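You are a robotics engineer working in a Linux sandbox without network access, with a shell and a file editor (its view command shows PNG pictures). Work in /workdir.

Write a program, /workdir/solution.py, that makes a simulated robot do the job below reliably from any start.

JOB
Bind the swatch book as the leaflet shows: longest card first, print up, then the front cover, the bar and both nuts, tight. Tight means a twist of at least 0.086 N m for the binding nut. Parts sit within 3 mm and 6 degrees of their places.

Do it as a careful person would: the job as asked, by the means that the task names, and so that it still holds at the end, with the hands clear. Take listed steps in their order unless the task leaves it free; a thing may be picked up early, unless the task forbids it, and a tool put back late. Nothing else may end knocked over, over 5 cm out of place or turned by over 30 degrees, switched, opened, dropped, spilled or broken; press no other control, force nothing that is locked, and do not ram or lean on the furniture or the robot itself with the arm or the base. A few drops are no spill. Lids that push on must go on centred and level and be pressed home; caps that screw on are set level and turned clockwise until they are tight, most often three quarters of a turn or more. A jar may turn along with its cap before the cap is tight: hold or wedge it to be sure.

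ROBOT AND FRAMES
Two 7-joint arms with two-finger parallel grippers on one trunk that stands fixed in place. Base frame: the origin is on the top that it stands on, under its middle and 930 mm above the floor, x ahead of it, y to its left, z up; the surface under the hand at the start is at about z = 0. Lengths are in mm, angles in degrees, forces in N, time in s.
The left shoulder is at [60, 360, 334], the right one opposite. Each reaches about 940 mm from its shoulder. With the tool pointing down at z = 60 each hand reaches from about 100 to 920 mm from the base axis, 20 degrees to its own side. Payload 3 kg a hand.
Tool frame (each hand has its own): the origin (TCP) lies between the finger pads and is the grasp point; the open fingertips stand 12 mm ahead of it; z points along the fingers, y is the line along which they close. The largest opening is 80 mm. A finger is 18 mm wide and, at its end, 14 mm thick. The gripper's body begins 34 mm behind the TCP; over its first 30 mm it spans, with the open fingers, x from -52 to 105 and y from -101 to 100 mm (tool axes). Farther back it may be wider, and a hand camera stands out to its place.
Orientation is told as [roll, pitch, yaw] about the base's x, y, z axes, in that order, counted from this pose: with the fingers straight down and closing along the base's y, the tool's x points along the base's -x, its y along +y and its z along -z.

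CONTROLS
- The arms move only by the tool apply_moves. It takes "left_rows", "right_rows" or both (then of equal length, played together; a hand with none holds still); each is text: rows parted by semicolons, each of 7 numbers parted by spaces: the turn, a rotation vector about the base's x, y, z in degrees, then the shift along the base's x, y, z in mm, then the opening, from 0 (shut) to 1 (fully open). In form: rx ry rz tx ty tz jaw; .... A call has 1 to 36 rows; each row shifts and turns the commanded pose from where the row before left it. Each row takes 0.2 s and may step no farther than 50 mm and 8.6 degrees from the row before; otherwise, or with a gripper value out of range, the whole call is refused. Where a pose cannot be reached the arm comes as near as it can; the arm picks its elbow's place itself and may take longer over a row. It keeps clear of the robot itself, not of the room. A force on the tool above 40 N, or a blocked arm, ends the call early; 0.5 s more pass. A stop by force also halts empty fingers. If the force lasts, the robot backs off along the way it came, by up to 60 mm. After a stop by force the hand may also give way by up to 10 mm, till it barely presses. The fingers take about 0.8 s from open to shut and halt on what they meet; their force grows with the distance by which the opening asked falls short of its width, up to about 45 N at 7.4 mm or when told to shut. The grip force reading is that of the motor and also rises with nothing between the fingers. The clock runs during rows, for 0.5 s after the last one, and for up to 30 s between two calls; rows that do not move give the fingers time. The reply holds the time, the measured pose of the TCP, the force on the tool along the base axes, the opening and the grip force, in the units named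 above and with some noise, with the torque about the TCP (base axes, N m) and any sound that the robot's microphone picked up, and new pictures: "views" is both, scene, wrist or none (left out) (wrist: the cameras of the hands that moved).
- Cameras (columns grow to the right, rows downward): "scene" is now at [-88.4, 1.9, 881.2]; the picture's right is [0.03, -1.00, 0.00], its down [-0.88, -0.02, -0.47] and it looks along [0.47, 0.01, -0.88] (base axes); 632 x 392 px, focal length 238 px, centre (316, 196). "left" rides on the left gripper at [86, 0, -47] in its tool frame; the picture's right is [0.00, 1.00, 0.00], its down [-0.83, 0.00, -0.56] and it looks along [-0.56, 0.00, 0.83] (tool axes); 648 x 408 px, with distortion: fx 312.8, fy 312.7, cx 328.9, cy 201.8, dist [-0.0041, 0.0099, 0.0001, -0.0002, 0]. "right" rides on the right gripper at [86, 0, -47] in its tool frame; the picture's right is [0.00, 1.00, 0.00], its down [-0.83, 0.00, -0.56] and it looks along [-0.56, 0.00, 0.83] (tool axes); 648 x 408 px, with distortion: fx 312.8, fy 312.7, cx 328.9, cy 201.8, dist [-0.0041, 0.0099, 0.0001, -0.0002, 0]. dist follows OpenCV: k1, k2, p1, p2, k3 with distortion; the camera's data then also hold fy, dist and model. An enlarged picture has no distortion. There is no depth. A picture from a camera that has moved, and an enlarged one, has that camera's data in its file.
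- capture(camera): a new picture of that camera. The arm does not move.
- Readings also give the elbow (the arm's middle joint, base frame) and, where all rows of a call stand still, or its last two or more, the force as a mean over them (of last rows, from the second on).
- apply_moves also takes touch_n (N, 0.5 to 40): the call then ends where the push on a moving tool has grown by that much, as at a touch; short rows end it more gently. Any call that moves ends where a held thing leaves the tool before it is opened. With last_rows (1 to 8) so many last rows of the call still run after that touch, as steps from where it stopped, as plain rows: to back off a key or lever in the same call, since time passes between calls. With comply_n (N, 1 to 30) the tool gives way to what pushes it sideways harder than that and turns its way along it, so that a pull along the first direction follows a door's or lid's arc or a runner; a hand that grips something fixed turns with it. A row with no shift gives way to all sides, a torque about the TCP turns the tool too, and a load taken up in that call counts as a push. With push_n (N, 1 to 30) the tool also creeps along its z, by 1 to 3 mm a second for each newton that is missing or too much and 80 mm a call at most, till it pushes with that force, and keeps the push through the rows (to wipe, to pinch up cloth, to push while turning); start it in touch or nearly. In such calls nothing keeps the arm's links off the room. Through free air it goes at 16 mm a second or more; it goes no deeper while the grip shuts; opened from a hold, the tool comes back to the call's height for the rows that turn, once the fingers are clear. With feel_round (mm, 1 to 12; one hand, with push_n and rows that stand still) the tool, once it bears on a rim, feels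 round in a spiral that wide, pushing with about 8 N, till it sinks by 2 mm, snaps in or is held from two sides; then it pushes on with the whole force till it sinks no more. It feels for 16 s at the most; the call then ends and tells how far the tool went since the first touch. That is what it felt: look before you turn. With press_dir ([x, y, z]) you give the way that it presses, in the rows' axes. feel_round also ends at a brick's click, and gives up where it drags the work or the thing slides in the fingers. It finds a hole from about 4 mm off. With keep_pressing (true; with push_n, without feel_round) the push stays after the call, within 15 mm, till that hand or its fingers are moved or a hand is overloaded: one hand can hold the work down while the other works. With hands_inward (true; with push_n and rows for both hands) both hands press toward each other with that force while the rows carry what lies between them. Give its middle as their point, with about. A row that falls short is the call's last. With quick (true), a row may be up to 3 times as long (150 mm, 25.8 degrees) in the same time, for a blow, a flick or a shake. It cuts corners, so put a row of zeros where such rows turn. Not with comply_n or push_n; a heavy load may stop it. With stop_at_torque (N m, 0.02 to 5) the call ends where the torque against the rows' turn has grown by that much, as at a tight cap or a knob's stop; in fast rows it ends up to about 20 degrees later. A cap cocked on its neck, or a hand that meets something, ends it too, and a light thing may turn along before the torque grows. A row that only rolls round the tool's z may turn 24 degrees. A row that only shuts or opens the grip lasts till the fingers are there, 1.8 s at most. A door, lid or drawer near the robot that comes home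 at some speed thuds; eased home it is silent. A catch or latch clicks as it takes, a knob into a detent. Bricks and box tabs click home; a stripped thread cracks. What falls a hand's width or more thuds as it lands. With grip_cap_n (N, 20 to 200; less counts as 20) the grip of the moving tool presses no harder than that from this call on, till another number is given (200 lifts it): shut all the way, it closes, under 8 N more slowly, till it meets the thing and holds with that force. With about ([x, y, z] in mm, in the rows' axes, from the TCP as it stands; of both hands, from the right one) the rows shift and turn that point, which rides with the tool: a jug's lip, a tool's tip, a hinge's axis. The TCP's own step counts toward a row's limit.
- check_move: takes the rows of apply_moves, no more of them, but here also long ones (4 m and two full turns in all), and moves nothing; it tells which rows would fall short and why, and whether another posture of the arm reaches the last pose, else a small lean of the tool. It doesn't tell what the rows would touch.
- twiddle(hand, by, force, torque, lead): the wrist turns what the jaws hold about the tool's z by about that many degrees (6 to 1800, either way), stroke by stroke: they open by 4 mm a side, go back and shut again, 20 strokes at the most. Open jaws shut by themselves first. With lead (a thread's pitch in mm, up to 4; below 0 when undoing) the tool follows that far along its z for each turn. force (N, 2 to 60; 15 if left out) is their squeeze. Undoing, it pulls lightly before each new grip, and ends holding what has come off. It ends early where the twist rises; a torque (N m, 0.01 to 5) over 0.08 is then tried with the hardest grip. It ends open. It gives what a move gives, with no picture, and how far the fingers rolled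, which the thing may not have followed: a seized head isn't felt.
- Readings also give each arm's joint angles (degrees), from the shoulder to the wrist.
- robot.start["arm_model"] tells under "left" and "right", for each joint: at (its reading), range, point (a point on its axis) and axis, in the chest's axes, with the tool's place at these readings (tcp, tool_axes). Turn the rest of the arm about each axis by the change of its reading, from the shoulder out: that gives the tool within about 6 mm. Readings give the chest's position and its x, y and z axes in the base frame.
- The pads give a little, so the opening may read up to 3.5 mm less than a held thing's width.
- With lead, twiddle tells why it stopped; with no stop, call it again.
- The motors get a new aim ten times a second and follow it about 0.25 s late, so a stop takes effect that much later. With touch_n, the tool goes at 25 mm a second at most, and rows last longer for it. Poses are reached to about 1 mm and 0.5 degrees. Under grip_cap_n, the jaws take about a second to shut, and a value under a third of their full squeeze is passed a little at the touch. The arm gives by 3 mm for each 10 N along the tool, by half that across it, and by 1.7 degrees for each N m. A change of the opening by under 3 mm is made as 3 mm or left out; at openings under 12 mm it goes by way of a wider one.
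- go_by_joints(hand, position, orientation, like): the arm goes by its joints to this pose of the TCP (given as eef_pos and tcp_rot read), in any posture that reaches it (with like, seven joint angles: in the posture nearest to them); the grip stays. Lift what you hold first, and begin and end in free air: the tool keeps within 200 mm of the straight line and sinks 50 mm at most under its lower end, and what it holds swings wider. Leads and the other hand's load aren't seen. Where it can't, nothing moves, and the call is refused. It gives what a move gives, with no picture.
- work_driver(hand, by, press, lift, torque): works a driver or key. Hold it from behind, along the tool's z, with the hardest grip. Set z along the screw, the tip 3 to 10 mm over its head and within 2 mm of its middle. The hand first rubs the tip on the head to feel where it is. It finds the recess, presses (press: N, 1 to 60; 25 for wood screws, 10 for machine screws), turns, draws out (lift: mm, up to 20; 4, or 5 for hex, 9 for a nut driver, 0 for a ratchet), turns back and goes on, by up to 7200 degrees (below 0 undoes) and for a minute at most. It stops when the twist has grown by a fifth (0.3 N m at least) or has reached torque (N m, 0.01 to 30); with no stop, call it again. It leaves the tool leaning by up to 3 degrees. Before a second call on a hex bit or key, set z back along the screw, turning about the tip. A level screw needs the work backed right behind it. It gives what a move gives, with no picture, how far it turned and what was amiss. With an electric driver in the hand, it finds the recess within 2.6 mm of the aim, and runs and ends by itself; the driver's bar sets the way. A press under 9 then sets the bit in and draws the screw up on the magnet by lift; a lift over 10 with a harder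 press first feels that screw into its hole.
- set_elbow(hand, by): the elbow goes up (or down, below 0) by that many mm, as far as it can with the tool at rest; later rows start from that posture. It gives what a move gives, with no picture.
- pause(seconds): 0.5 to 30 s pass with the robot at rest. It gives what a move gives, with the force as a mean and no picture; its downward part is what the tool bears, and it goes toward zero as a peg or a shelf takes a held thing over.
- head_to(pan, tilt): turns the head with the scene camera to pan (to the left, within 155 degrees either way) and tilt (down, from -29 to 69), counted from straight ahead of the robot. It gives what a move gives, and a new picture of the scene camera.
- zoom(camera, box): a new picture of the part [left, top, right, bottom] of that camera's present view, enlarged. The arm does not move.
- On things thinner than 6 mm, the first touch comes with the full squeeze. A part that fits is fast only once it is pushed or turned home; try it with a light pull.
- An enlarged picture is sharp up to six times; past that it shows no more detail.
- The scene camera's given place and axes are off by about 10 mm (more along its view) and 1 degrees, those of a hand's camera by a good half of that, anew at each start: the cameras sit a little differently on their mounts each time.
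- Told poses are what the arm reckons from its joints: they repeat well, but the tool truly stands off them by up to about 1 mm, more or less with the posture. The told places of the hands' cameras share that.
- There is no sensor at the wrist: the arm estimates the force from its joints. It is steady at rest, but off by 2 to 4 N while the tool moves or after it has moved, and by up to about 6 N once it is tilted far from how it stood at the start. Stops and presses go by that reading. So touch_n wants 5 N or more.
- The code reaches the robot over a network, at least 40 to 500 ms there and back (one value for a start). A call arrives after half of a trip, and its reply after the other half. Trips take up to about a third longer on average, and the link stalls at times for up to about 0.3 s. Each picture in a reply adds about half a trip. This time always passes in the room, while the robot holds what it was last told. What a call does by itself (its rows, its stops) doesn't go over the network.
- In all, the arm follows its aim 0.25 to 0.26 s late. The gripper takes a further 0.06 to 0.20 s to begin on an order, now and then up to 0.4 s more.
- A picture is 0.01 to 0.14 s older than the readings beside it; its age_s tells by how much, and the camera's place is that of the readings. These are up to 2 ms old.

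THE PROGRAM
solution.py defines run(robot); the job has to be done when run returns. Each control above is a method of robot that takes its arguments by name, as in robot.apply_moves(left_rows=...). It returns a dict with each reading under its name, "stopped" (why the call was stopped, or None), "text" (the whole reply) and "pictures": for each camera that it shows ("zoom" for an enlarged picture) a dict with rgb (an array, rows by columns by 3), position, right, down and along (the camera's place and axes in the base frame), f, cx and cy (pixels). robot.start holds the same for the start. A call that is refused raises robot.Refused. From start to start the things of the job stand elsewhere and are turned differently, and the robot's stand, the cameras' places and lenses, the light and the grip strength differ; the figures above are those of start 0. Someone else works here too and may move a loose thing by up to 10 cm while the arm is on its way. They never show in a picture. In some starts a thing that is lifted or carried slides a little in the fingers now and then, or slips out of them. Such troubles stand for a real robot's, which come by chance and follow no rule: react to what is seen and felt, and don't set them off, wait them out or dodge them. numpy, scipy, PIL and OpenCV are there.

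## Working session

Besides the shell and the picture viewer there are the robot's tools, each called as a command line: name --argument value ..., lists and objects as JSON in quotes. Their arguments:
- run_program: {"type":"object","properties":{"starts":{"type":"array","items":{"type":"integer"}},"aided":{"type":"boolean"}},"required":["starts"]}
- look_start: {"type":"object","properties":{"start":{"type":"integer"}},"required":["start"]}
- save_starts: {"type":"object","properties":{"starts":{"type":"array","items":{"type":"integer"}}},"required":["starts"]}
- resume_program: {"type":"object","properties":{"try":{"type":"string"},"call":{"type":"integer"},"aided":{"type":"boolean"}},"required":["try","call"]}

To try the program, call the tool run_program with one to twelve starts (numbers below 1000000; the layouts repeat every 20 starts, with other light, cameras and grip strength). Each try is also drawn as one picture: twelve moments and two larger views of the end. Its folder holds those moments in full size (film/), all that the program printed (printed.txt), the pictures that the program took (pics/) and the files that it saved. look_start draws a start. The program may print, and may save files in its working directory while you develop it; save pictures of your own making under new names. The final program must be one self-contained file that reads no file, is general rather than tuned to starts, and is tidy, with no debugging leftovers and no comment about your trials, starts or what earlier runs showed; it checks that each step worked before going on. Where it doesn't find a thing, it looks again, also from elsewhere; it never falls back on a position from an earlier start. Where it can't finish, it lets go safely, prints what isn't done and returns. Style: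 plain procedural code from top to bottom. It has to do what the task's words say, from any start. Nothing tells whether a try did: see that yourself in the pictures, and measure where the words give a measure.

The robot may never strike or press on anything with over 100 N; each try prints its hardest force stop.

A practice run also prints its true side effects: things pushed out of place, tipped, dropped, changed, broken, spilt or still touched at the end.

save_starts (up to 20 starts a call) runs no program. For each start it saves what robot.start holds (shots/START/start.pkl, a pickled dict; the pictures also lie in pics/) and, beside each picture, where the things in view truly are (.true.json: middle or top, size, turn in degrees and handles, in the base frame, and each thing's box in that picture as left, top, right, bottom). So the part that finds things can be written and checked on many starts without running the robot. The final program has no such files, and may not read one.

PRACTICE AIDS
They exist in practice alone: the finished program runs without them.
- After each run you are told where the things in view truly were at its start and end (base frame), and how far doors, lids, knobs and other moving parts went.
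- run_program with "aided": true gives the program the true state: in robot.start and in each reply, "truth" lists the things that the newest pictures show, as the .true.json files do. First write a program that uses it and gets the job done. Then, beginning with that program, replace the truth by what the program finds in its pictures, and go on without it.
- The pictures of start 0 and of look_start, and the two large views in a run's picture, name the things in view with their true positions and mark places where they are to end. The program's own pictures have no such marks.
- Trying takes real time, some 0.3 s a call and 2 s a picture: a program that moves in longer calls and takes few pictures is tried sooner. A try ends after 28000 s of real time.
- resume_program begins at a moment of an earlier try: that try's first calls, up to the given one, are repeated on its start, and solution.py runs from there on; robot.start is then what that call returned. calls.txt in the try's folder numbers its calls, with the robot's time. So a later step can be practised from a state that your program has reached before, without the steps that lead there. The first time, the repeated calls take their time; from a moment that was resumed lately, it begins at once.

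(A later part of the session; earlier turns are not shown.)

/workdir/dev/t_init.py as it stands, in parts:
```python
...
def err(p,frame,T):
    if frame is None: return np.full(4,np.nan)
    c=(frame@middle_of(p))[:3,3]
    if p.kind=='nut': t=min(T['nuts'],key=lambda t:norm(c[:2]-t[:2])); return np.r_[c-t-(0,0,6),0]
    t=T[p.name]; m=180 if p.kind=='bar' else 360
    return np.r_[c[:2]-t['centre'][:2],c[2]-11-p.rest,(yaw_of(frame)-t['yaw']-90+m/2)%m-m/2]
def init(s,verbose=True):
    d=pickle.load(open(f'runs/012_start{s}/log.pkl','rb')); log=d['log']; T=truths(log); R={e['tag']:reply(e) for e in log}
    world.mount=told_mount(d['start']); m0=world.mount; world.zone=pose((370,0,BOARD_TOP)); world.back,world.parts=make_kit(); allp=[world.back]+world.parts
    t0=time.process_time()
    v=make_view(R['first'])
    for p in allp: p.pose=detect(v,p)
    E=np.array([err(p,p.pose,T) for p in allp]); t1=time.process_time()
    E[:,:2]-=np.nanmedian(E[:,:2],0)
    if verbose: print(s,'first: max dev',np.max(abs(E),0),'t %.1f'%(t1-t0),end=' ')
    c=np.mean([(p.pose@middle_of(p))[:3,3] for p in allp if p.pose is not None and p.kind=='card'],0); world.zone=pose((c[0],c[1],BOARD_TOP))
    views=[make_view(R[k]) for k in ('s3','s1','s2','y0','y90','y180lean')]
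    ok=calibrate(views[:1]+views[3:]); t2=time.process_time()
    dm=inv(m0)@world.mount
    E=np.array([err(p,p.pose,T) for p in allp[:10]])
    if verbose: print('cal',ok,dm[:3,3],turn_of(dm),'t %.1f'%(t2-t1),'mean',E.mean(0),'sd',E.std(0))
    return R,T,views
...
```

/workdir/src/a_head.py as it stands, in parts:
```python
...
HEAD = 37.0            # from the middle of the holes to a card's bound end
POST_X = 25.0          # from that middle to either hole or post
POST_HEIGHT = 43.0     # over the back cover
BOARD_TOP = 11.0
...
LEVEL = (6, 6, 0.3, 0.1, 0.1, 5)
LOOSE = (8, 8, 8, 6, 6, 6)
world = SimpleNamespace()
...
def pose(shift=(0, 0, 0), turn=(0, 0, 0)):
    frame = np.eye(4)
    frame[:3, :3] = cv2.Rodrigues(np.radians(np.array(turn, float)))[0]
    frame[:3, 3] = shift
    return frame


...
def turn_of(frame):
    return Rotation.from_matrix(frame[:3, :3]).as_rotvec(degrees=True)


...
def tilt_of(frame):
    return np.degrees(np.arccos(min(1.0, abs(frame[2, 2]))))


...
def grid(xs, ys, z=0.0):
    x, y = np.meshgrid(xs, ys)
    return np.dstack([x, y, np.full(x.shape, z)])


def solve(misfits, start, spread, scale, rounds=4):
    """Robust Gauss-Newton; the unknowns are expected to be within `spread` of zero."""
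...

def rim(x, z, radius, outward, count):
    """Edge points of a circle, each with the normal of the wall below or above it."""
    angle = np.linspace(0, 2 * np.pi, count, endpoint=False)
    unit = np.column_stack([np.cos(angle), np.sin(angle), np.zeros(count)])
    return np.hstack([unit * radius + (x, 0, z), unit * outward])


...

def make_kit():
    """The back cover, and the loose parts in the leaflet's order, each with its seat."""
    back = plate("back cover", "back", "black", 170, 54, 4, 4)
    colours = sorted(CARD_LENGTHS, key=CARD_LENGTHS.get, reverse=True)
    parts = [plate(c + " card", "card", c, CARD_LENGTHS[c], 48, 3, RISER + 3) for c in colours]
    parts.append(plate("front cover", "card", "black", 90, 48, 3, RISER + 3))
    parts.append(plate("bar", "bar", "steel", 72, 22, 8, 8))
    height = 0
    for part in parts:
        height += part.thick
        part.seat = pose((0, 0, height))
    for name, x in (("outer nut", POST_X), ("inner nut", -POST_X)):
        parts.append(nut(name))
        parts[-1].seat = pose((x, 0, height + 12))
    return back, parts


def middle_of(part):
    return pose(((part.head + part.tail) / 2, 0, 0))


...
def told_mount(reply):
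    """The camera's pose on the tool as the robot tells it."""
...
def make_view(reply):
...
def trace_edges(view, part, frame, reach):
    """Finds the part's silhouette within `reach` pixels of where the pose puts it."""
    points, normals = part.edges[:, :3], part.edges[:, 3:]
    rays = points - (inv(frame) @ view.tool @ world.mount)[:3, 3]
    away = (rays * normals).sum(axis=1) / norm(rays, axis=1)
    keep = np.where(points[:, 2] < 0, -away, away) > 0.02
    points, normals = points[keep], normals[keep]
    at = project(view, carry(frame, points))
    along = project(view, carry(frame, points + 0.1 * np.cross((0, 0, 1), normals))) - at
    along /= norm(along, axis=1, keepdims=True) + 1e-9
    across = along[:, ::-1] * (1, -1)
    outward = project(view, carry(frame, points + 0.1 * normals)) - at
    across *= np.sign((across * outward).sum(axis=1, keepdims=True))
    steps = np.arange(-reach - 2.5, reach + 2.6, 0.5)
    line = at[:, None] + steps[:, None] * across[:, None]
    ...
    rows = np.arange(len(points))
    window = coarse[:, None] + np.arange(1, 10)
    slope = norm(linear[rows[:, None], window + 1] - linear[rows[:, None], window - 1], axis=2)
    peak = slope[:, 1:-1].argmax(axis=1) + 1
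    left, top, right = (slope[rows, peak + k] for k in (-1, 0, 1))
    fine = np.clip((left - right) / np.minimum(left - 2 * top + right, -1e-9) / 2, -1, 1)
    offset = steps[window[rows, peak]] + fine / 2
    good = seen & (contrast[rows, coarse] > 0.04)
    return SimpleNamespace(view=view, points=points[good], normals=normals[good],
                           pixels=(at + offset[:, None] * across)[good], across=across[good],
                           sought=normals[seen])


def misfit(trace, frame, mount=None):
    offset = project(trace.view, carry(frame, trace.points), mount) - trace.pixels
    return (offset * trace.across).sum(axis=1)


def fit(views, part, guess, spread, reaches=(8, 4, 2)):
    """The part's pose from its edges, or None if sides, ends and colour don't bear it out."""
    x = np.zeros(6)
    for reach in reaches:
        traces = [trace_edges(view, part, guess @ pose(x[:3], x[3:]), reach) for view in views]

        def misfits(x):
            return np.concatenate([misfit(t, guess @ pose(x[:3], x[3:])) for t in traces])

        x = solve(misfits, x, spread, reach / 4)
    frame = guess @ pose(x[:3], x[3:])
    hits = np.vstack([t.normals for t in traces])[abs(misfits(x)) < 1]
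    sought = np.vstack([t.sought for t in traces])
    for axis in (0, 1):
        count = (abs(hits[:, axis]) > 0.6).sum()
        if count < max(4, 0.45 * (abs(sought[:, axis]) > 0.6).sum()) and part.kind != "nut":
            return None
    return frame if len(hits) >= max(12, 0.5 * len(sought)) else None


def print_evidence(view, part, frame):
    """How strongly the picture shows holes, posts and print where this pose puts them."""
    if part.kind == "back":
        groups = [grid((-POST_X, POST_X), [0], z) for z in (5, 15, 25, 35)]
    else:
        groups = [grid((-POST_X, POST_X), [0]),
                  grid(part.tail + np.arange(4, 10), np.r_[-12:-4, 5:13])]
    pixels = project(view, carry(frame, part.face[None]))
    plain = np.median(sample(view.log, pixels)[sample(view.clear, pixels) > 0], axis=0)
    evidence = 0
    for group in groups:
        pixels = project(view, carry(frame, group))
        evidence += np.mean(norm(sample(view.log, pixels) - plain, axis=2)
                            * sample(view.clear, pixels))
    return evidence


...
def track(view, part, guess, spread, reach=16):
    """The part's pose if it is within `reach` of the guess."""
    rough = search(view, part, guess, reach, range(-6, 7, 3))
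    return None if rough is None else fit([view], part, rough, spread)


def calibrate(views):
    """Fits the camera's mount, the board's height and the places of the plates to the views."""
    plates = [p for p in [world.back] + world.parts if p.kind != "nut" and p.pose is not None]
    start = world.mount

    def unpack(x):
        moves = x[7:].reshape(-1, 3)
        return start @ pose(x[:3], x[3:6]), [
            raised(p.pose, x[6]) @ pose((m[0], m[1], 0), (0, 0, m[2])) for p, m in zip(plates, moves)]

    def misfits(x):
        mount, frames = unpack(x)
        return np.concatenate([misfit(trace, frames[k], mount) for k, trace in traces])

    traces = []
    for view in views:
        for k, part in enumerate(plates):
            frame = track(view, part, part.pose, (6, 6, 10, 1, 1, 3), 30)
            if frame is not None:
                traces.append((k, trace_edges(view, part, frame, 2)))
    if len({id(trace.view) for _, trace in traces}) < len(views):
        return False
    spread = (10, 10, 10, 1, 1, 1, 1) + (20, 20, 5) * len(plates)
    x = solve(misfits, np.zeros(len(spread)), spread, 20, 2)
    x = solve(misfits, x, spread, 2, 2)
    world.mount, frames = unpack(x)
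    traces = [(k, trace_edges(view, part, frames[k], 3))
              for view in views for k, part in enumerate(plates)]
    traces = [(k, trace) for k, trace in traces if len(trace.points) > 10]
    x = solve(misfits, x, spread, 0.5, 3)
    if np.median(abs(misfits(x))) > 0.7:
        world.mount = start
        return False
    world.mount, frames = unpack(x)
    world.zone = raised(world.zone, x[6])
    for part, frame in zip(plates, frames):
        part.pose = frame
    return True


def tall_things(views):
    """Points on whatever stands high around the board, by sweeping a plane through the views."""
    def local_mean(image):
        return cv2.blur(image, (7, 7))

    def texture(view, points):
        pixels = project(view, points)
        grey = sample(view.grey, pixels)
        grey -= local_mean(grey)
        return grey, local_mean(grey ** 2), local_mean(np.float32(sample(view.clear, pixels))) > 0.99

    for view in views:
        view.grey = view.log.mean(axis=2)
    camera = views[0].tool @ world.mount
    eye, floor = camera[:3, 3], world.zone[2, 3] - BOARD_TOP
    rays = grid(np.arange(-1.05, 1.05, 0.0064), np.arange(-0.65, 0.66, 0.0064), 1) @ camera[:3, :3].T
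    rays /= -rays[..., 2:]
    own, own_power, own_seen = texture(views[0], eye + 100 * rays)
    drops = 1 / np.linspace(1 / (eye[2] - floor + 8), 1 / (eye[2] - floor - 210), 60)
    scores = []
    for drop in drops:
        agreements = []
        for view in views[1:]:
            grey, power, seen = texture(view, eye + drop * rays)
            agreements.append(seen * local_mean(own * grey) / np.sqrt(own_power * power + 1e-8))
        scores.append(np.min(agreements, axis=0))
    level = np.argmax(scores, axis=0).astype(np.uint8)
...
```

View /tmp/m4.png

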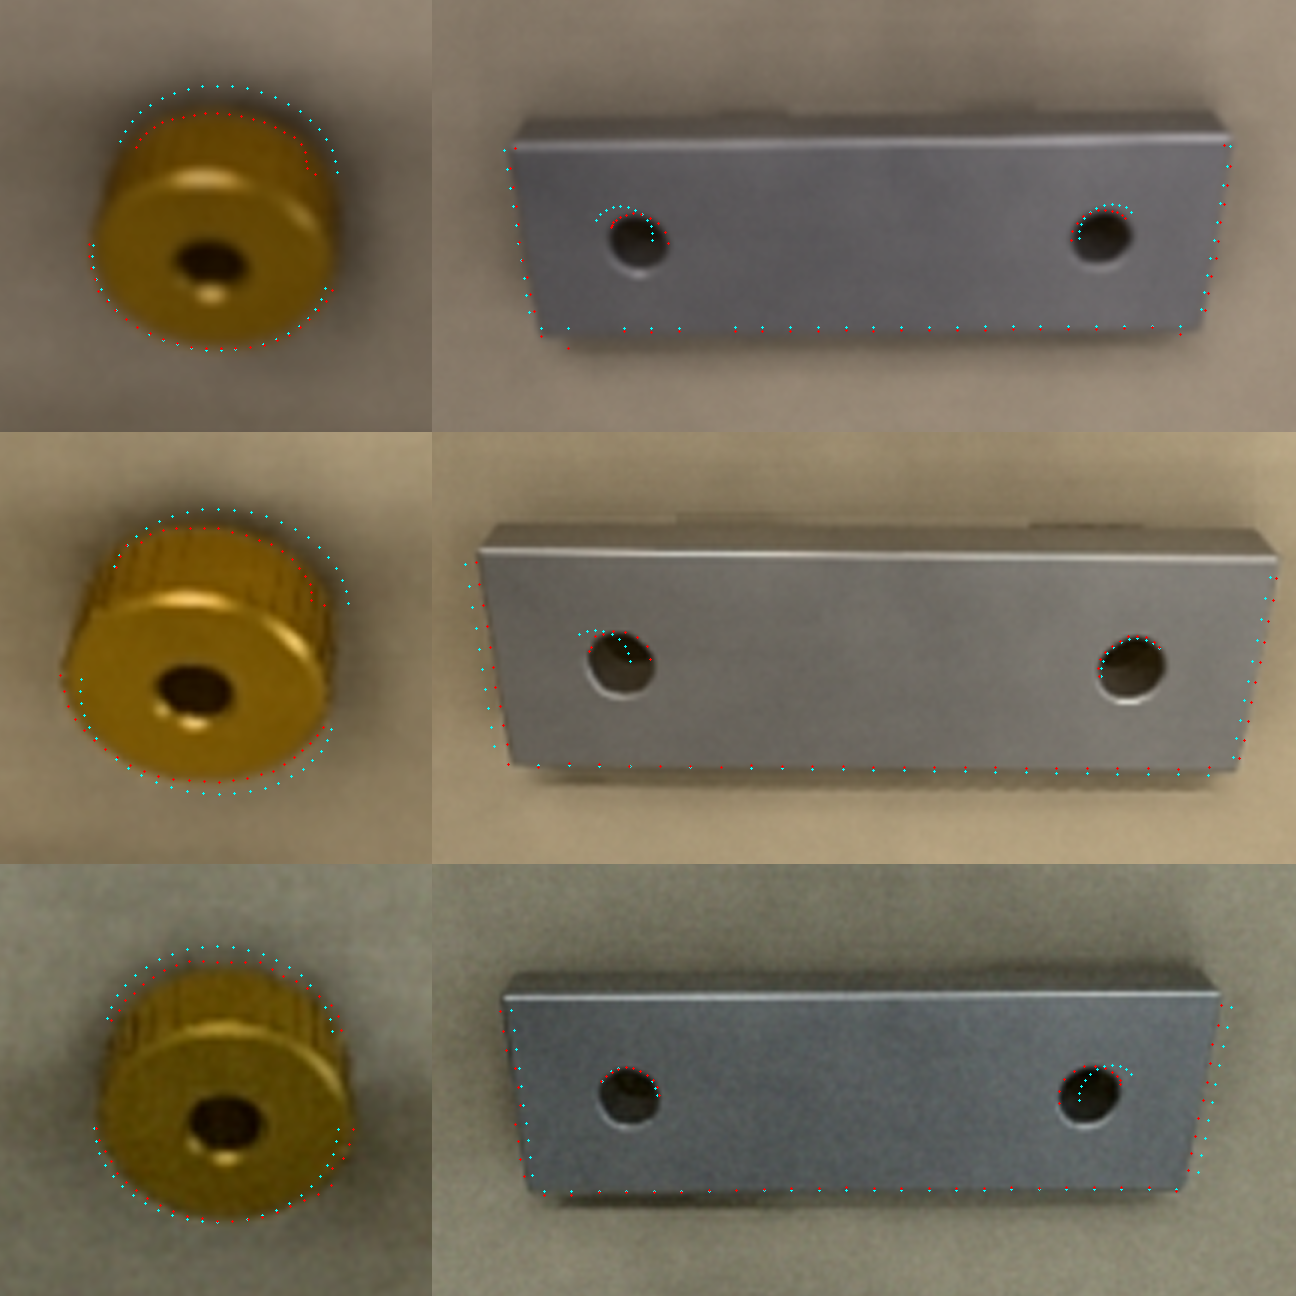

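```bash
cd /workdir; cat > /tmp/a.py <<'E'
import sys; sys.path.insert(0,'dev')
from t_init import *
for s in (36,38,21):
    R,T,views=init(s)
    m=world.mount; print(s)
    plates=[world.back]+world.parts[:9]
    fr=[pose(T[p.name]['centre'][:2]+[11+p.rest],(0,0,T[p.name]['yaw']+90))@inv(middle_of(p)) for p in plates]
    for tag,r in R.items():
        v=make_view(r); x=np.zeros(6)
        for reach in (8,4,2,2):
            world.mount=m@pose(x[:3],x[3:])
            tr=[(trace_edges(v,p,f,reach),f) for p,f in zip(plates,fr)]; tr=[a for a in tr if len(a[0].points)>10]
            fn=lambda x:np.concatenate([misfit(t,f,m@pose(x[:3],x[3:])) for t,f in tr])
            x=solve(fn,x,[5,5,5,1,1,1],reach/4)
        cam=v.tool@m@pose(x[:3],x[3:]); d=cam@inv(v.tool@m); c2=v.tool@told_mount(r); 
        if tag=='first': ref=inv(told_mount(r))@m
        d2=cam@inv(c2@ref)
        print('  ',tag.ljust(9),cam[:3,3]-(v.tool@m)[:3,3],turn_of(d),'| told cam',cam[:3,3]-(c2@ref)[:3,3],turn_of(d2),np.median(abs(fn(x))).round(2),r['pictures']['right']['age_s'],r['right_tcp_rot'])
    world.mount=m
E
export OMP_NUM_THREADS=1; python3 /tmp/a.py
```

```text
36 first: max dev [2.75 3.75 0.   1.5 ] t 1.4 cal True [-1.98 -1.43  5.98] [ 0.17 -0.07 -0.16] t 0.9 mean [-0.28 -1.53  2.69 -0.25] sd [0.79 0.5  0.   0.24]
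36
   first     [-1.09  0.25 -3.  ] [ 0.12 -0.22  0.22] | told cam [-1.09  0.25 -3.  ] [ 0.12 -0.22  0.22] 0.16 0.111 [-0.2, 14.8, -0.1]
   s1        [-1.13  0.19 -2.87] [ 0.24 -0.23  0.09] | told cam [-0.93  0.11 -2.98] [ 0.28 -0.22  0.16] 0.12 0.113 [0.0, 14.8, 0.0]
   s2        [-1.05  0.4  -3.16] [ 0.1  -0.17  0.21] | told cam [-0.85  0.3  -3.16] [ 0.1  -0.2   0.25] 0.17 0.113 [-0.2, 14.8, -0.1]
   s3        [-0.68 -0.08 -2.73] [ 0.17 -0.15  0.16] | told cam [-0.37  0.14 -2.71] [ 0.18 -0.11  0.2 ] 0.2 0.112 [-0.1, 14.9, -0.1]
   y0        [ 0.37  0.15 -2.39] [0.22 0.02 0.22] | told cam [ 0.56  0.27 -2.28] [0.23 0.04 0.3 ] 0.12 0.091 [0.0, 0.1, 0.0]
   y90       [ 0.92  1.08 -2.43] [ 0.01 -0.1   0.48] | told cam [ 1.2   2.71 -2.23] [ 0.   -0.07  0.49] 0.26 0.092 [0.0, -0.1, 90.2]
   y180lean  [-0.45  1.03 -1.83] [ 0.07 -0.37  0.34] | told cam [-1.88  3.03 -2.15] [ 0.08 -0.29  0.34] 0.35 0.096 [-0.1, 20.1, 179.9]
   white     [ 0.64  0.41 -1.92] [0.14 0.21 0.31] | told cam [ 0.96  0.48 -1.66] [0.18 0.18 0.35] 0.14 0.102 [-0.3, 0.0, 0.2]
   nuts      [ 0.84  0.23 -2.06] [0.2  0.12 0.24] | told cam [ 0.96  0.02 -1.9 ] [0.26 0.13 0.31] 0.32 0.11 [-0.2, 0.0, 0.2]
   red       [ 0.97  0.13 -2.27] [0.19 0.15 0.28] | told cam [ 1.22  0.14 -2.31] [0.19 0.1  0.28] 0.17 0.1 [0.0, -0.2, -0.2]
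   cover     [ 0.43 -0.13 -2.22] [ 0.19 -0.03  0.22] | told cam [ 0.68 -0.06 -2.36] [ 0.25 -0.    0.29] 0.14 0.085 [0.0, -0.2, -0.1]
38 first: max dev [3.75 4.5  0.   1.5 ] t 1.4 cal True [-7.65  4.4  -5.44] [-0.49  0.31 -0.42] t 0.9 mean [-0.13  0.67  1.31  0.44] sd [1.21 0.64 0.   0.07]
38
   first     [-1.66  0.12 -1.69] [-0.08 -0.17 -0.43] | told cam [-1.66  0.12 -1.69] [-0.08 -0.17 -0.43] 0.21 0.034 [0.1, 14.9, -0.2]
   s1        [-1.23  0.29 -1.59] [-0.11 -0.15 -0.44] | told cam [-1.4   0.27 -1.47] [-0.11 -0.09 -0.35] 0.18 0.036 [0.1, 15.0, -0.1]
   s2        [-1.11  0.94 -1.4 ] [-0.19 -0.14 -0.37] | told cam [-1.28  0.94 -1.48] [-0.17 -0.1  -0.37] 0.19 0.037 [0.1, 15.0, -0.2]
   s3        [-1.27  0.76 -1.08] [-0.1  -0.17 -0.51] | told cam [-1.33  0.64 -1.06] [-0.15 -0.12 -0.38] 0.18 0.028 [0.1, 15.0, -0.1]
   y0        [-0.17 -0.03 -0.86] [ 0.    0.06 -0.45] | told cam [-0.18 -0.17 -1.1 ] [-0.01  0.02 -0.39] 0.16 0.033 [0.1, 0.1, -0.2]
   y90       [-1.24 -0.64 -1.26] [-0.01 -0.05 -0.48] | told cam [-2.8  -0.77 -1.2 ] [-0.16 -0.12 -0.42] 0.26 0.025 [-0.2, -0.3, 90.1]
   y180lean  [ 0.19 -1.2  -1.06] [ 0.13 -0.1  -0.41] | told cam [-1.2  -3.09 -1.33] [-0.   -0.23 -0.36] 0.26 0.014 [-0.1, 20.0, -179.8]
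   white     [-0.03  0.36 -0.44] [-0.24  0.12 -0.44] | told cam [-0.13  0.27 -0.43] [-0.24  0.09 -0.42] 0.29 0.013 [-0.1, 0.0, -0.2]
   nuts      [-0.08 -0.21 -1.17] [ 0.04 -0.02 -0.39] | told cam [-0.07 -0.27 -1.06] [-0.02  0.03 -0.37] 0.16 0.015 [0.0, 0.0, -0.2]
   red       [ 0.06 -0.74 -0.98] [ 0.18  0.09 -0.45] | told cam [-0.13 -0.9  -0.77] [ 0.15  0.13 -0.42] 0.29 0.041 [0.0, 0.0, -0.2]
   cover     [ 0.04 -0.04 -1.08] [ 0.07  0.02 -0.44] | told cam [-0.14 -0.01 -0.81] [-0.01 -0.   -0.4 ] 0.16 0.034 [-0.1, -0.1, -0.2]
21 first: max dev [4.5  2.25 0.   3.  ] t 1.4 cal True [-3.11 -0.35 -2.88] [ 0.62 -0.54  0.47] t 0.9 mean [-0.54 -0.44  0.64 -0.13] sd [0.27 0.28 0.   0.12]
21
   first     [-1.52 -0.24 -0.7 ] [ 0.08 -0.21  0.08] | told cam [-1.52 -0.24 -0.7 ] [ 0.08 -0.21  0.08] 0.19 0.046 [-0.2, 15.2, -0.1]
   s1        [-1.48 -0.7  -0.78] [ 0.21 -0.19  0.01] | told cam [-1.48 -1.28 -0.58] [ 0.2  -0.19  0.05] 0.19 0.046 [-0.1, 15.2, -0.1]
   s2        [-1.04 -0.01 -0.6 ] [ 0.06 -0.14  0.05] | told cam [-1.04 -0.31 -0.6 ] [ 0.09 -0.17  0.06] 0.15 0.026 [-0.2, 15.2, -0.1]
   s3        [-0.94 -0.24 -0.64] [ 0.08 -0.19  0.02] | told cam [-0.92 -0.52 -0.42] [ 0.11 -0.15  0.02] 0.23 0.026 [-0.1, 15.3, -0.1]
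   y0        [ 0.05  0.02 -0.68] [ 0.08 -0.1   0.02] | told cam [-0.13 -0.16 -0.82] [ 0.09 -0.07  0.05] 0.11 0.025 [-0.2, 0.3, -0.1]
   y90       [-0.27  0.22 -1.14] [ 0.13 -0.17 -0.07] | told cam [ 1.22 -0.17 -1.39] [ 0.16 -0.14 -0.06] 0.2 0.024 [0.0, 0.3, 90.0]
   y180lean  [-0.18  0.03 -0.1 ] [ 0.09 -0.24  0.04] | told cam [ 1.93  1.49 -0.24] [ 0.1  -0.2   0.01] 0.38 0.043 [0.0, 20.2, 179.8]
   white     [0.15 0.31 0.13] [-0.17  0.04 -0.01] | told cam [-0.2   0.04  0.08] [-0.13  0.02  0.03] 0.17 0.044 [-0.2, 0.1, -0.1]
   nuts      [-0.27 -0.13 -0.65] [ 0.07 -0.04 -0.02] | told cam [-0.2  -0.69 -0.65] [ 0.1  -0.08  0.05] 0.25 0.044 [-0.1, 0.0, -0.1]
   red       [ 0.43  0.31 -0.53] [ 0.02  0.09 -0.09] | told cam [ 0.4  -0.25 -0.64] [0.04 0.06 0.  ] 0.15 0.023 [-0.1, 0.0, -0.1]
   cover     [ 0.    0.08 -0.54] [ 0.07 -0.05 -0.03] | told cam [ 0.17 -0.32 -0.64] [ 0.12 -0.04  0.02] 0.13 0.036 [-0.1, 0.0, -0.2]
```

```bash
cd /workdir; python3 - <<'E'
s=open('src/a_head.py').read()
a=s.index('def rim('); b=s.index('def make_kit(')
s=s[:a]+'''def rim(x, z, radius, outward, group, count):
    """Edge points of a circle: place, normal of the wall that meets it, number of the group."""
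    angle = np.linspace(0, 2 * np.pi, count, endpoint=False)
    unit = np.column_stack([np.cos(angle), np.sin(angle), np.zeros(count)])
    return np.column_stack([unit * radius + (x, 0, z), unit * outward, np.full(count, group)])


def plate(name, kind, colour, length, width, thick, rest):
    """A flat part; its edges come in three groups: sides, ends and holes."""
    head = length / 2 if kind == "bar" else HEAD
    tail = head - length
    edges = [(x, s * width / 2, 0, 0, s, 0, 0) for x in np.arange(tail + 2, head, 3) for s in (-1, 1)]
    edges += [(x, y, 0, s, 0, 0, 1) for y in np.arange(2 - width / 2, width / 2 - 1, 2)
              for x, s in ((tail, -1), (head, 1))]
    if kind != "back":
        edges = np.vstack([edges] + [rim(x, 0, 3, -1, 2, 24) for x in (POST_X, -POST_X)])
    face = grid(np.linspace(tail, head, length // 3), np.linspace(-width, width, width // 3) / 2)
    return SimpleNamespace(name=name, kind=kind, colour=colour, head=head, tail=tail, width=width,
                           thick=thick, rest=rest, edges=np.array(edges, float),
                           face=face.reshape(-1, 3), pose=None, done=False)


def nut(name):
    """A knurled nut; its edges are the upper rim, the lower rim and the bore."""
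    face = np.vstack([rim(0, 0, radius, 1, 0, 16)[:, :3] for radius in (5, 7.5, 10)])
    edges = np.vstack([rim(0, 0, 9.8, 1, 0, 48), rim(0, -10, 9.8, 1, 1, 48), rim(0, 0, 3, -1, 2, 24)])
    return SimpleNamespace(name=name, kind="nut", colour="brass", head=10, tail=-10, width=20,
                           thick=12, rest=12, edges=edges, face=face, pose=None, done=False)


'''+s[b:]
s=s.replace('''    points, normals = part.edges[:, :3], part.edges[:, 3:]
''','''    points, normals, groups = part.edges[:, :3], part.edges[:, 3:6], part.edges[:, 6]
''').replace("points, normals = points[keep], normals[keep]","points, normals, groups = points[keep], normals[keep], groups[keep]")
s=s.replace('''normals=normals[good],
                           pixels=(at + offset[:, None] * across)[good], across=across[good],
                           sought=normals[seen])''','''groups=groups[good],
                           pixels=(at + offset[:, None] * across)[good], across=across[good],
                           sought=groups[seen])''')
a=s.index('def fit('); b=s.index('def print_evidence(')
s=s[:a]+'''def fit(views, part, guess, spread, reaches=(8, 4, 3)):
    """The part's pose from its edges, or None unless two of their groups bear it out."""
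    def misfits(x):
        frame = guess @ pose(x[:3], x[3:])
        return np.concatenate([misfit(trace, frame) for trace in traces])

    x = np.zeros(6)
    for reach in reaches:
        traces = [trace_edges(view, part, guess @ pose(x[:3], x[3:]), reach) for view in views]
        x = solve(misfits, x, spread, reach / 5)
    hits = np.concatenate([trace.groups for trace in traces])[abs(misfits(x)) < 0.9]
    sought = np.concatenate([trace.sought for trace in traces])
    borne = sum((hits == group).sum() >= max(5, 0.45 * (sought == group).sum()) for group in range(3))
    return guess @ pose(x[:3], x[3:]) if borne >= 2 else None


'''+s[b:]
a=s.index('def calibrate('); b=s.index('def tall_things(')
s=s[:a]+'''def calibrate(views):
    """Fits the camera's mount and the places of the flat parts to all the views at once."""
    plates = [p for p in [world.back] + world.parts if p.kind != "nut" and p.pose is not None]
    start = world.mount

    def unpack(x):
        moves = zip(plates, x[6:].reshape(-1, 3))
        return (start @ pose(x[:3], x[3:6]),
                [part.pose @ pose((m[0], m[1], 0), (0, 0, m[2])) for part, m in moves])

    def misfits(x):
        mount, frames = unpack(x)
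        return np.concatenate([misfit(trace, frames[k], mount) for k, trace in traces])

    traces = []
    for view in views:
        for k, part in enumerate(plates):
            frame = track(view, part, part.pose, (6, 6, 10, 1, 1, 3), 30)
            if frame is not None:
                traces.append((k, trace_edges(view, part, frame, 2)))
    if len({id(trace.view) for _, trace in traces}) < len(views):
        return False
    spread = (10, 10, 10, 1, 1, 1) + (20, 20, 5) * len(plates)
    x = solve(misfits, np.zeros(len(spread)), spread, 20, 2)
    x = solve(misfits, x, spread, 2, 3)
    world.mount, frames = unpack(x)
    traces = [(k, trace_edges(view, part, frames[k], 3))
              for view in views for k, part in enumerate(plates)]
    traces = [(k, trace) for k, trace in traces if len(trace.points) > 10]
    x = solve(misfits, x, spread, 0.5, 3)
    if np.median(abs(misfits(x))) > 0.7:
        world.mount = start
        return False
    world.mount, frames = unpack(x)
    for part, frame in zip(plates, frames):
        part.pose = frame
    return True


'''+s[b:]
s=s.replace("eye, floor = camera[:3, 3], world.zone[2, 3] - BOARD_TOP","eye = camera[:3, 3]").replace("eye[2] - floor","eye[2]")
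open('src/a_head.py','w').write(s)
s=open('dev/t_init.py').read()
s=s.replace("calibrate(views[:1]+views[3:])","calibrate(views)")
open('dev/t_init.py','w').write(s)
E
cat > /tmp/a.py <<'E'
import sys; sys.path.insert(0,'dev')
from t_init import *
D=[]
for s in (21,22,23,24,29,27,31,32,34,36,38,35):
    R,T,views=init(s)
    p=world.parts[9]; row=[]
    vs=[make_view(R[k]) for k in('y0','y90','white','nuts','red')]
    for t in T['nuts']:
        f=pose(np.array(t)+(0,0,6))
        for _ in range(2):
            f2=fit([vs[3]],p,f,LEVEL)
            if f2 is not None: f=f2
        D.append((world.mount,f,[trace_edges(v,p,f,3) for v in vs]))
def res(x):
    out=[]
    for i,(m,f,trs) in enumerate(D):
        for t in trs:
            P=t.points.copy(); u=P[:,:2]/norm(P[:,:2],axis=1,keepdims=True); g=t.groups.astype(int)
            P[:,:2]+=u*x[g][:,None]; P[:,2]+=x[3+g]
            out.append(misfit(SimpleNamespace(view=t.view,points=P,pixels=t.pixels,across=t.across),f@pose((x[6+2*i],x[7+2*i],0)),m))
    return np.concatenate(out)
x=solve(res,np.zeros(6+2*len(D)),[2]*6+[2]*2*len(D),0.5,6)
print('dr',x[:3],'dz',x[3:6],np.median(abs(res(x))))
E
export OMP_NUM_THREADS=1; python3 /tmp/a.py
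```

```text
21 first: max dev [4.5  2.25 0.   3.  ] t 1.5 cal True [-3.35 -0.49 -2.43] [ 0.65 -0.46  0.32] t 1.5 mean [-0.44 -0.38  0.    0.04] sd [0.5  0.18 0.   0.12]
22 first: max dev [4.75 3.25 0.   3.  ] t 1.5 cal True [ 2.82 -3.49 -2.66] [-0.7  -0.41  0.56] t 1.5 mean [-0.2   0.04  0.   -0.09] sd [0.22 0.21 0.   0.1 ]
23 first: max dev [3.5 2.  0.  3. ] t 1.5 cal True [ 0.81  1.96 -0.43] [ 0.04 -0.02 -0.57] t 1.4 mean [ 0.17  0.14  0.   -0.05] sd [0.25 0.15 0.   0.1 ]
24 first: max dev [3.5 3.5 0.  1.5] t 1.5 cal True [-1.55 -1.85 -4.15] [ 0.19 -0.24  0.35] t 1.4 mean [-0.21 -0.34  0.    0.09] sd [0.47 0.22 0.   0.1 ]
29 first: max dev [3.   1.25 0.   3.  ] t 1.5 cal True [-7.19  3.14  2.7 ] [-0.25  0.27  0.25] t 1.4 mean [-0.72  0.48  0.    0.02] sd [0.29 0.22 0.   0.11]
27 first: max dev [2.75 3.25 0.   1.5 ] t 1.5 cal True [ 6.08 -1.19 -2.46] [0.09 0.36 0.1 ] t 1.4 mean [-0.09 -0.18  0.    0.08] sd [0.33 0.23 0.   0.17]
31 first: max dev [3. 1. 0. 3.] t 1.5 cal True [-3.18 -5.87  3.04] [-0.15 -0.39  0.01] t 1.5 mean [ 0.03 -0.02  0.    0.05] sd [0.37 0.15 0.   0.08]
32 first: max dev [5.25 5.5  0.   1.5 ] t 1.5 cal True [  1.67   2.06 -10.36] [-0.33  0.31  0.32] t 1.4 mean [ 0.53 -0.34  0.   -0.17] sd [0.29 0.21 0.   0.09]
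34 first: max dev [3.   2.25 0.   1.5 ] t 1.5 cal True [5.61 0.18 3.61] [-0.12  0.8   0.16] t 1.5 mean [-0.57 -0.37  0.    0.11] sd [0.47 0.24 0.   0.04]
36 first: max dev [2.75 3.75 0.   1.5 ] t 1.5 cal True [-2.41 -2.91  8.37] [ 0.06  0.08 -0.25] t 1.4 mean [-0.23 -1.13  0.   -0.12] sd [0.26 0.19 0.   0.18]
38 first: max dev [3.75 4.5  0.   1.5 ] t 1.5 cal True [-7.39  3.53 -4.24] [-0.54  0.17 -0.06] t 1.4 mean [-0.04  0.77  0.    0.02] sd [0.25 0.21 0.   0.1 ]
35 first: max dev [4. 3. 0. 2.] t 1.4 cal True [-0.62  0.65  5.45] [ 0.1  -0.23  0.61] t 1.4 mean [-0.1  -0.55  0.   -0.15] sd [0.38 0.24 0.   0.1 ]
dr [0.21 0.05 0.11] dz [-0.15  1.89  0.08] 0.31794388601934
```

```bash
cd /workdir; python3 - <<'E'
s=open('src/a_head.py').read()
s=s.replace("edges = np.vstack([rim(0, 0, 9.8, 1, 0, 48), rim(0, -10, 9.8, 1, 1, 48), rim(0, 0, 3, -1, 2, 24)])","edges = np.vstack([rim(0, 0, 9.95, 1, 0, 48), rim(0, -8, 9.9, 1, 1, 48),\n                       rim(0, 0, 3.1, -1, 2, 24)])").replace("the upper rim, the lower rim and the bore","the two rims of its head and that of its bore")
open('src/a_head.py','w').write(s)
E
cat > /tmp/a.py <<'E'
import sys,collections; sys.path.insert(0,'dev')
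from t_init import *
D=collections.defaultdict(list); ims=[]
for s in (21,22,23,24,29,27,31,32,34,36,38,35):
    R,T,views=init(s,False)
    for tag,k in (('white',3),('red',0),('cover',7),('nuts',8),('nuts',9),('nuts',10),('y0',-1)):
        v=make_view(R[tag]); p=world.parts[k] if k>=0 else world.back
        f=track(v,p,p.pose,LOOSE)
        D[p.name].append(np.r_[err(p,track(v,p,p.pose,LEVEL),T),err(p,f,T),np.nan if f is None else tilt_of(f)])
    t0=time.process_time(); P=tall_things(views[:3]); t=time.process_time()-t0
    im=np.zeros((400,420,3),np.uint8); b=np.array(T['back cover']['centre'])
    for p in P[np.argsort(P[:,2])]:
        c=cv2.applyColorMap(np.uint8([[p[2]*255/210]]),cv2.COLORMAP_JET)[0,0].tolist()
        cv2.circle(im,(int(210-(p[1]-b[1])/2),int(330-(p[0]-b[0]+140)/2)),1,c,-1)
    f=lambda x,y:(int(210-y/2),int(330-(x-325+140)/2))
    cv2.rectangle(im,f(210,230),f(540,-230),(255,255,255)); cv2.polylines(im,[np.array([f(359,697),f(452,249),f(751,311)])],False,(255,255,255))
    cv2.putText(im,f'{s} n={len(P)} t={t:.1f}',(4,390),0,0.5,(0,255,255),1); ims.append(im)
cv2.imwrite('/tmp/m5.png',np.vstack([np.hstack(ims[i:i+4]) for i in (0,4,8)]))
for n,e in D.items():
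    e=np.array(e); print(n.ljust(12),'fails',np.isnan(e[:,0]).sum(),np.isnan(e[:,4]).sum(),'mean',np.nanmean(e,0),'max',np.nanmax(abs(e),0))
E
export OMP_NUM_THREADS=1; python3 /tmp/a.py
```

```text
white card   fails 0 0 mean [ 0.15 -0.08 -0.52  0.01  0.17 -0.08 -0.67  0.01  0.28] max [0.57 1.11 0.76 0.16 0.63 1.11 1.03 0.17 0.42]
red card     fails 0 0 mean [ 0.01  0.01 -0.28 -0.02  0.01  0.02 -0.49 -0.03  0.36] max [0.47 0.91 0.76 0.24 0.49 0.93 1.14 0.27 0.59]
front cover  fails 0 0 mean [-0.29 -0.13 -0.01  0.04 -0.35 -0.12 -0.09  0.03  0.43] max [1.11 1.11 0.4  0.23 1.14 1.09 0.52 0.24 0.63]
bar          fails 2 0 mean [-0.01 -0.13 -0.23  0.25 -0.22  0.36  0.24 -0.75  4.31] max [ 1.71  1.02  0.54  0.8   1.31  1.87  3.58  4.13 14.17]
outer nut    fails 1 1 mean [-0.31  0.06 -0.02  0.   -0.28  0.13  0.    0.    0.97] max [0.78 0.63 0.17 0.   2.23 0.85 2.34 0.   2.65]
inner nut    fails 0 0 mean [-0.33 -0.02 -0.01  0.   -0.51 -0.06  0.34  0.    1.46] max [1.02 0.98 0.21 0.   3.39 0.92 3.97 0.   2.19]
back cover   fails 0 0 mean [-0.15 -0.18  0.09  0.04 -2.91 -0.17  0.05  0.04  2.44] max [0.61 1.   0.39 0.29 3.39 0.97 0.58 0.34 2.93]
```

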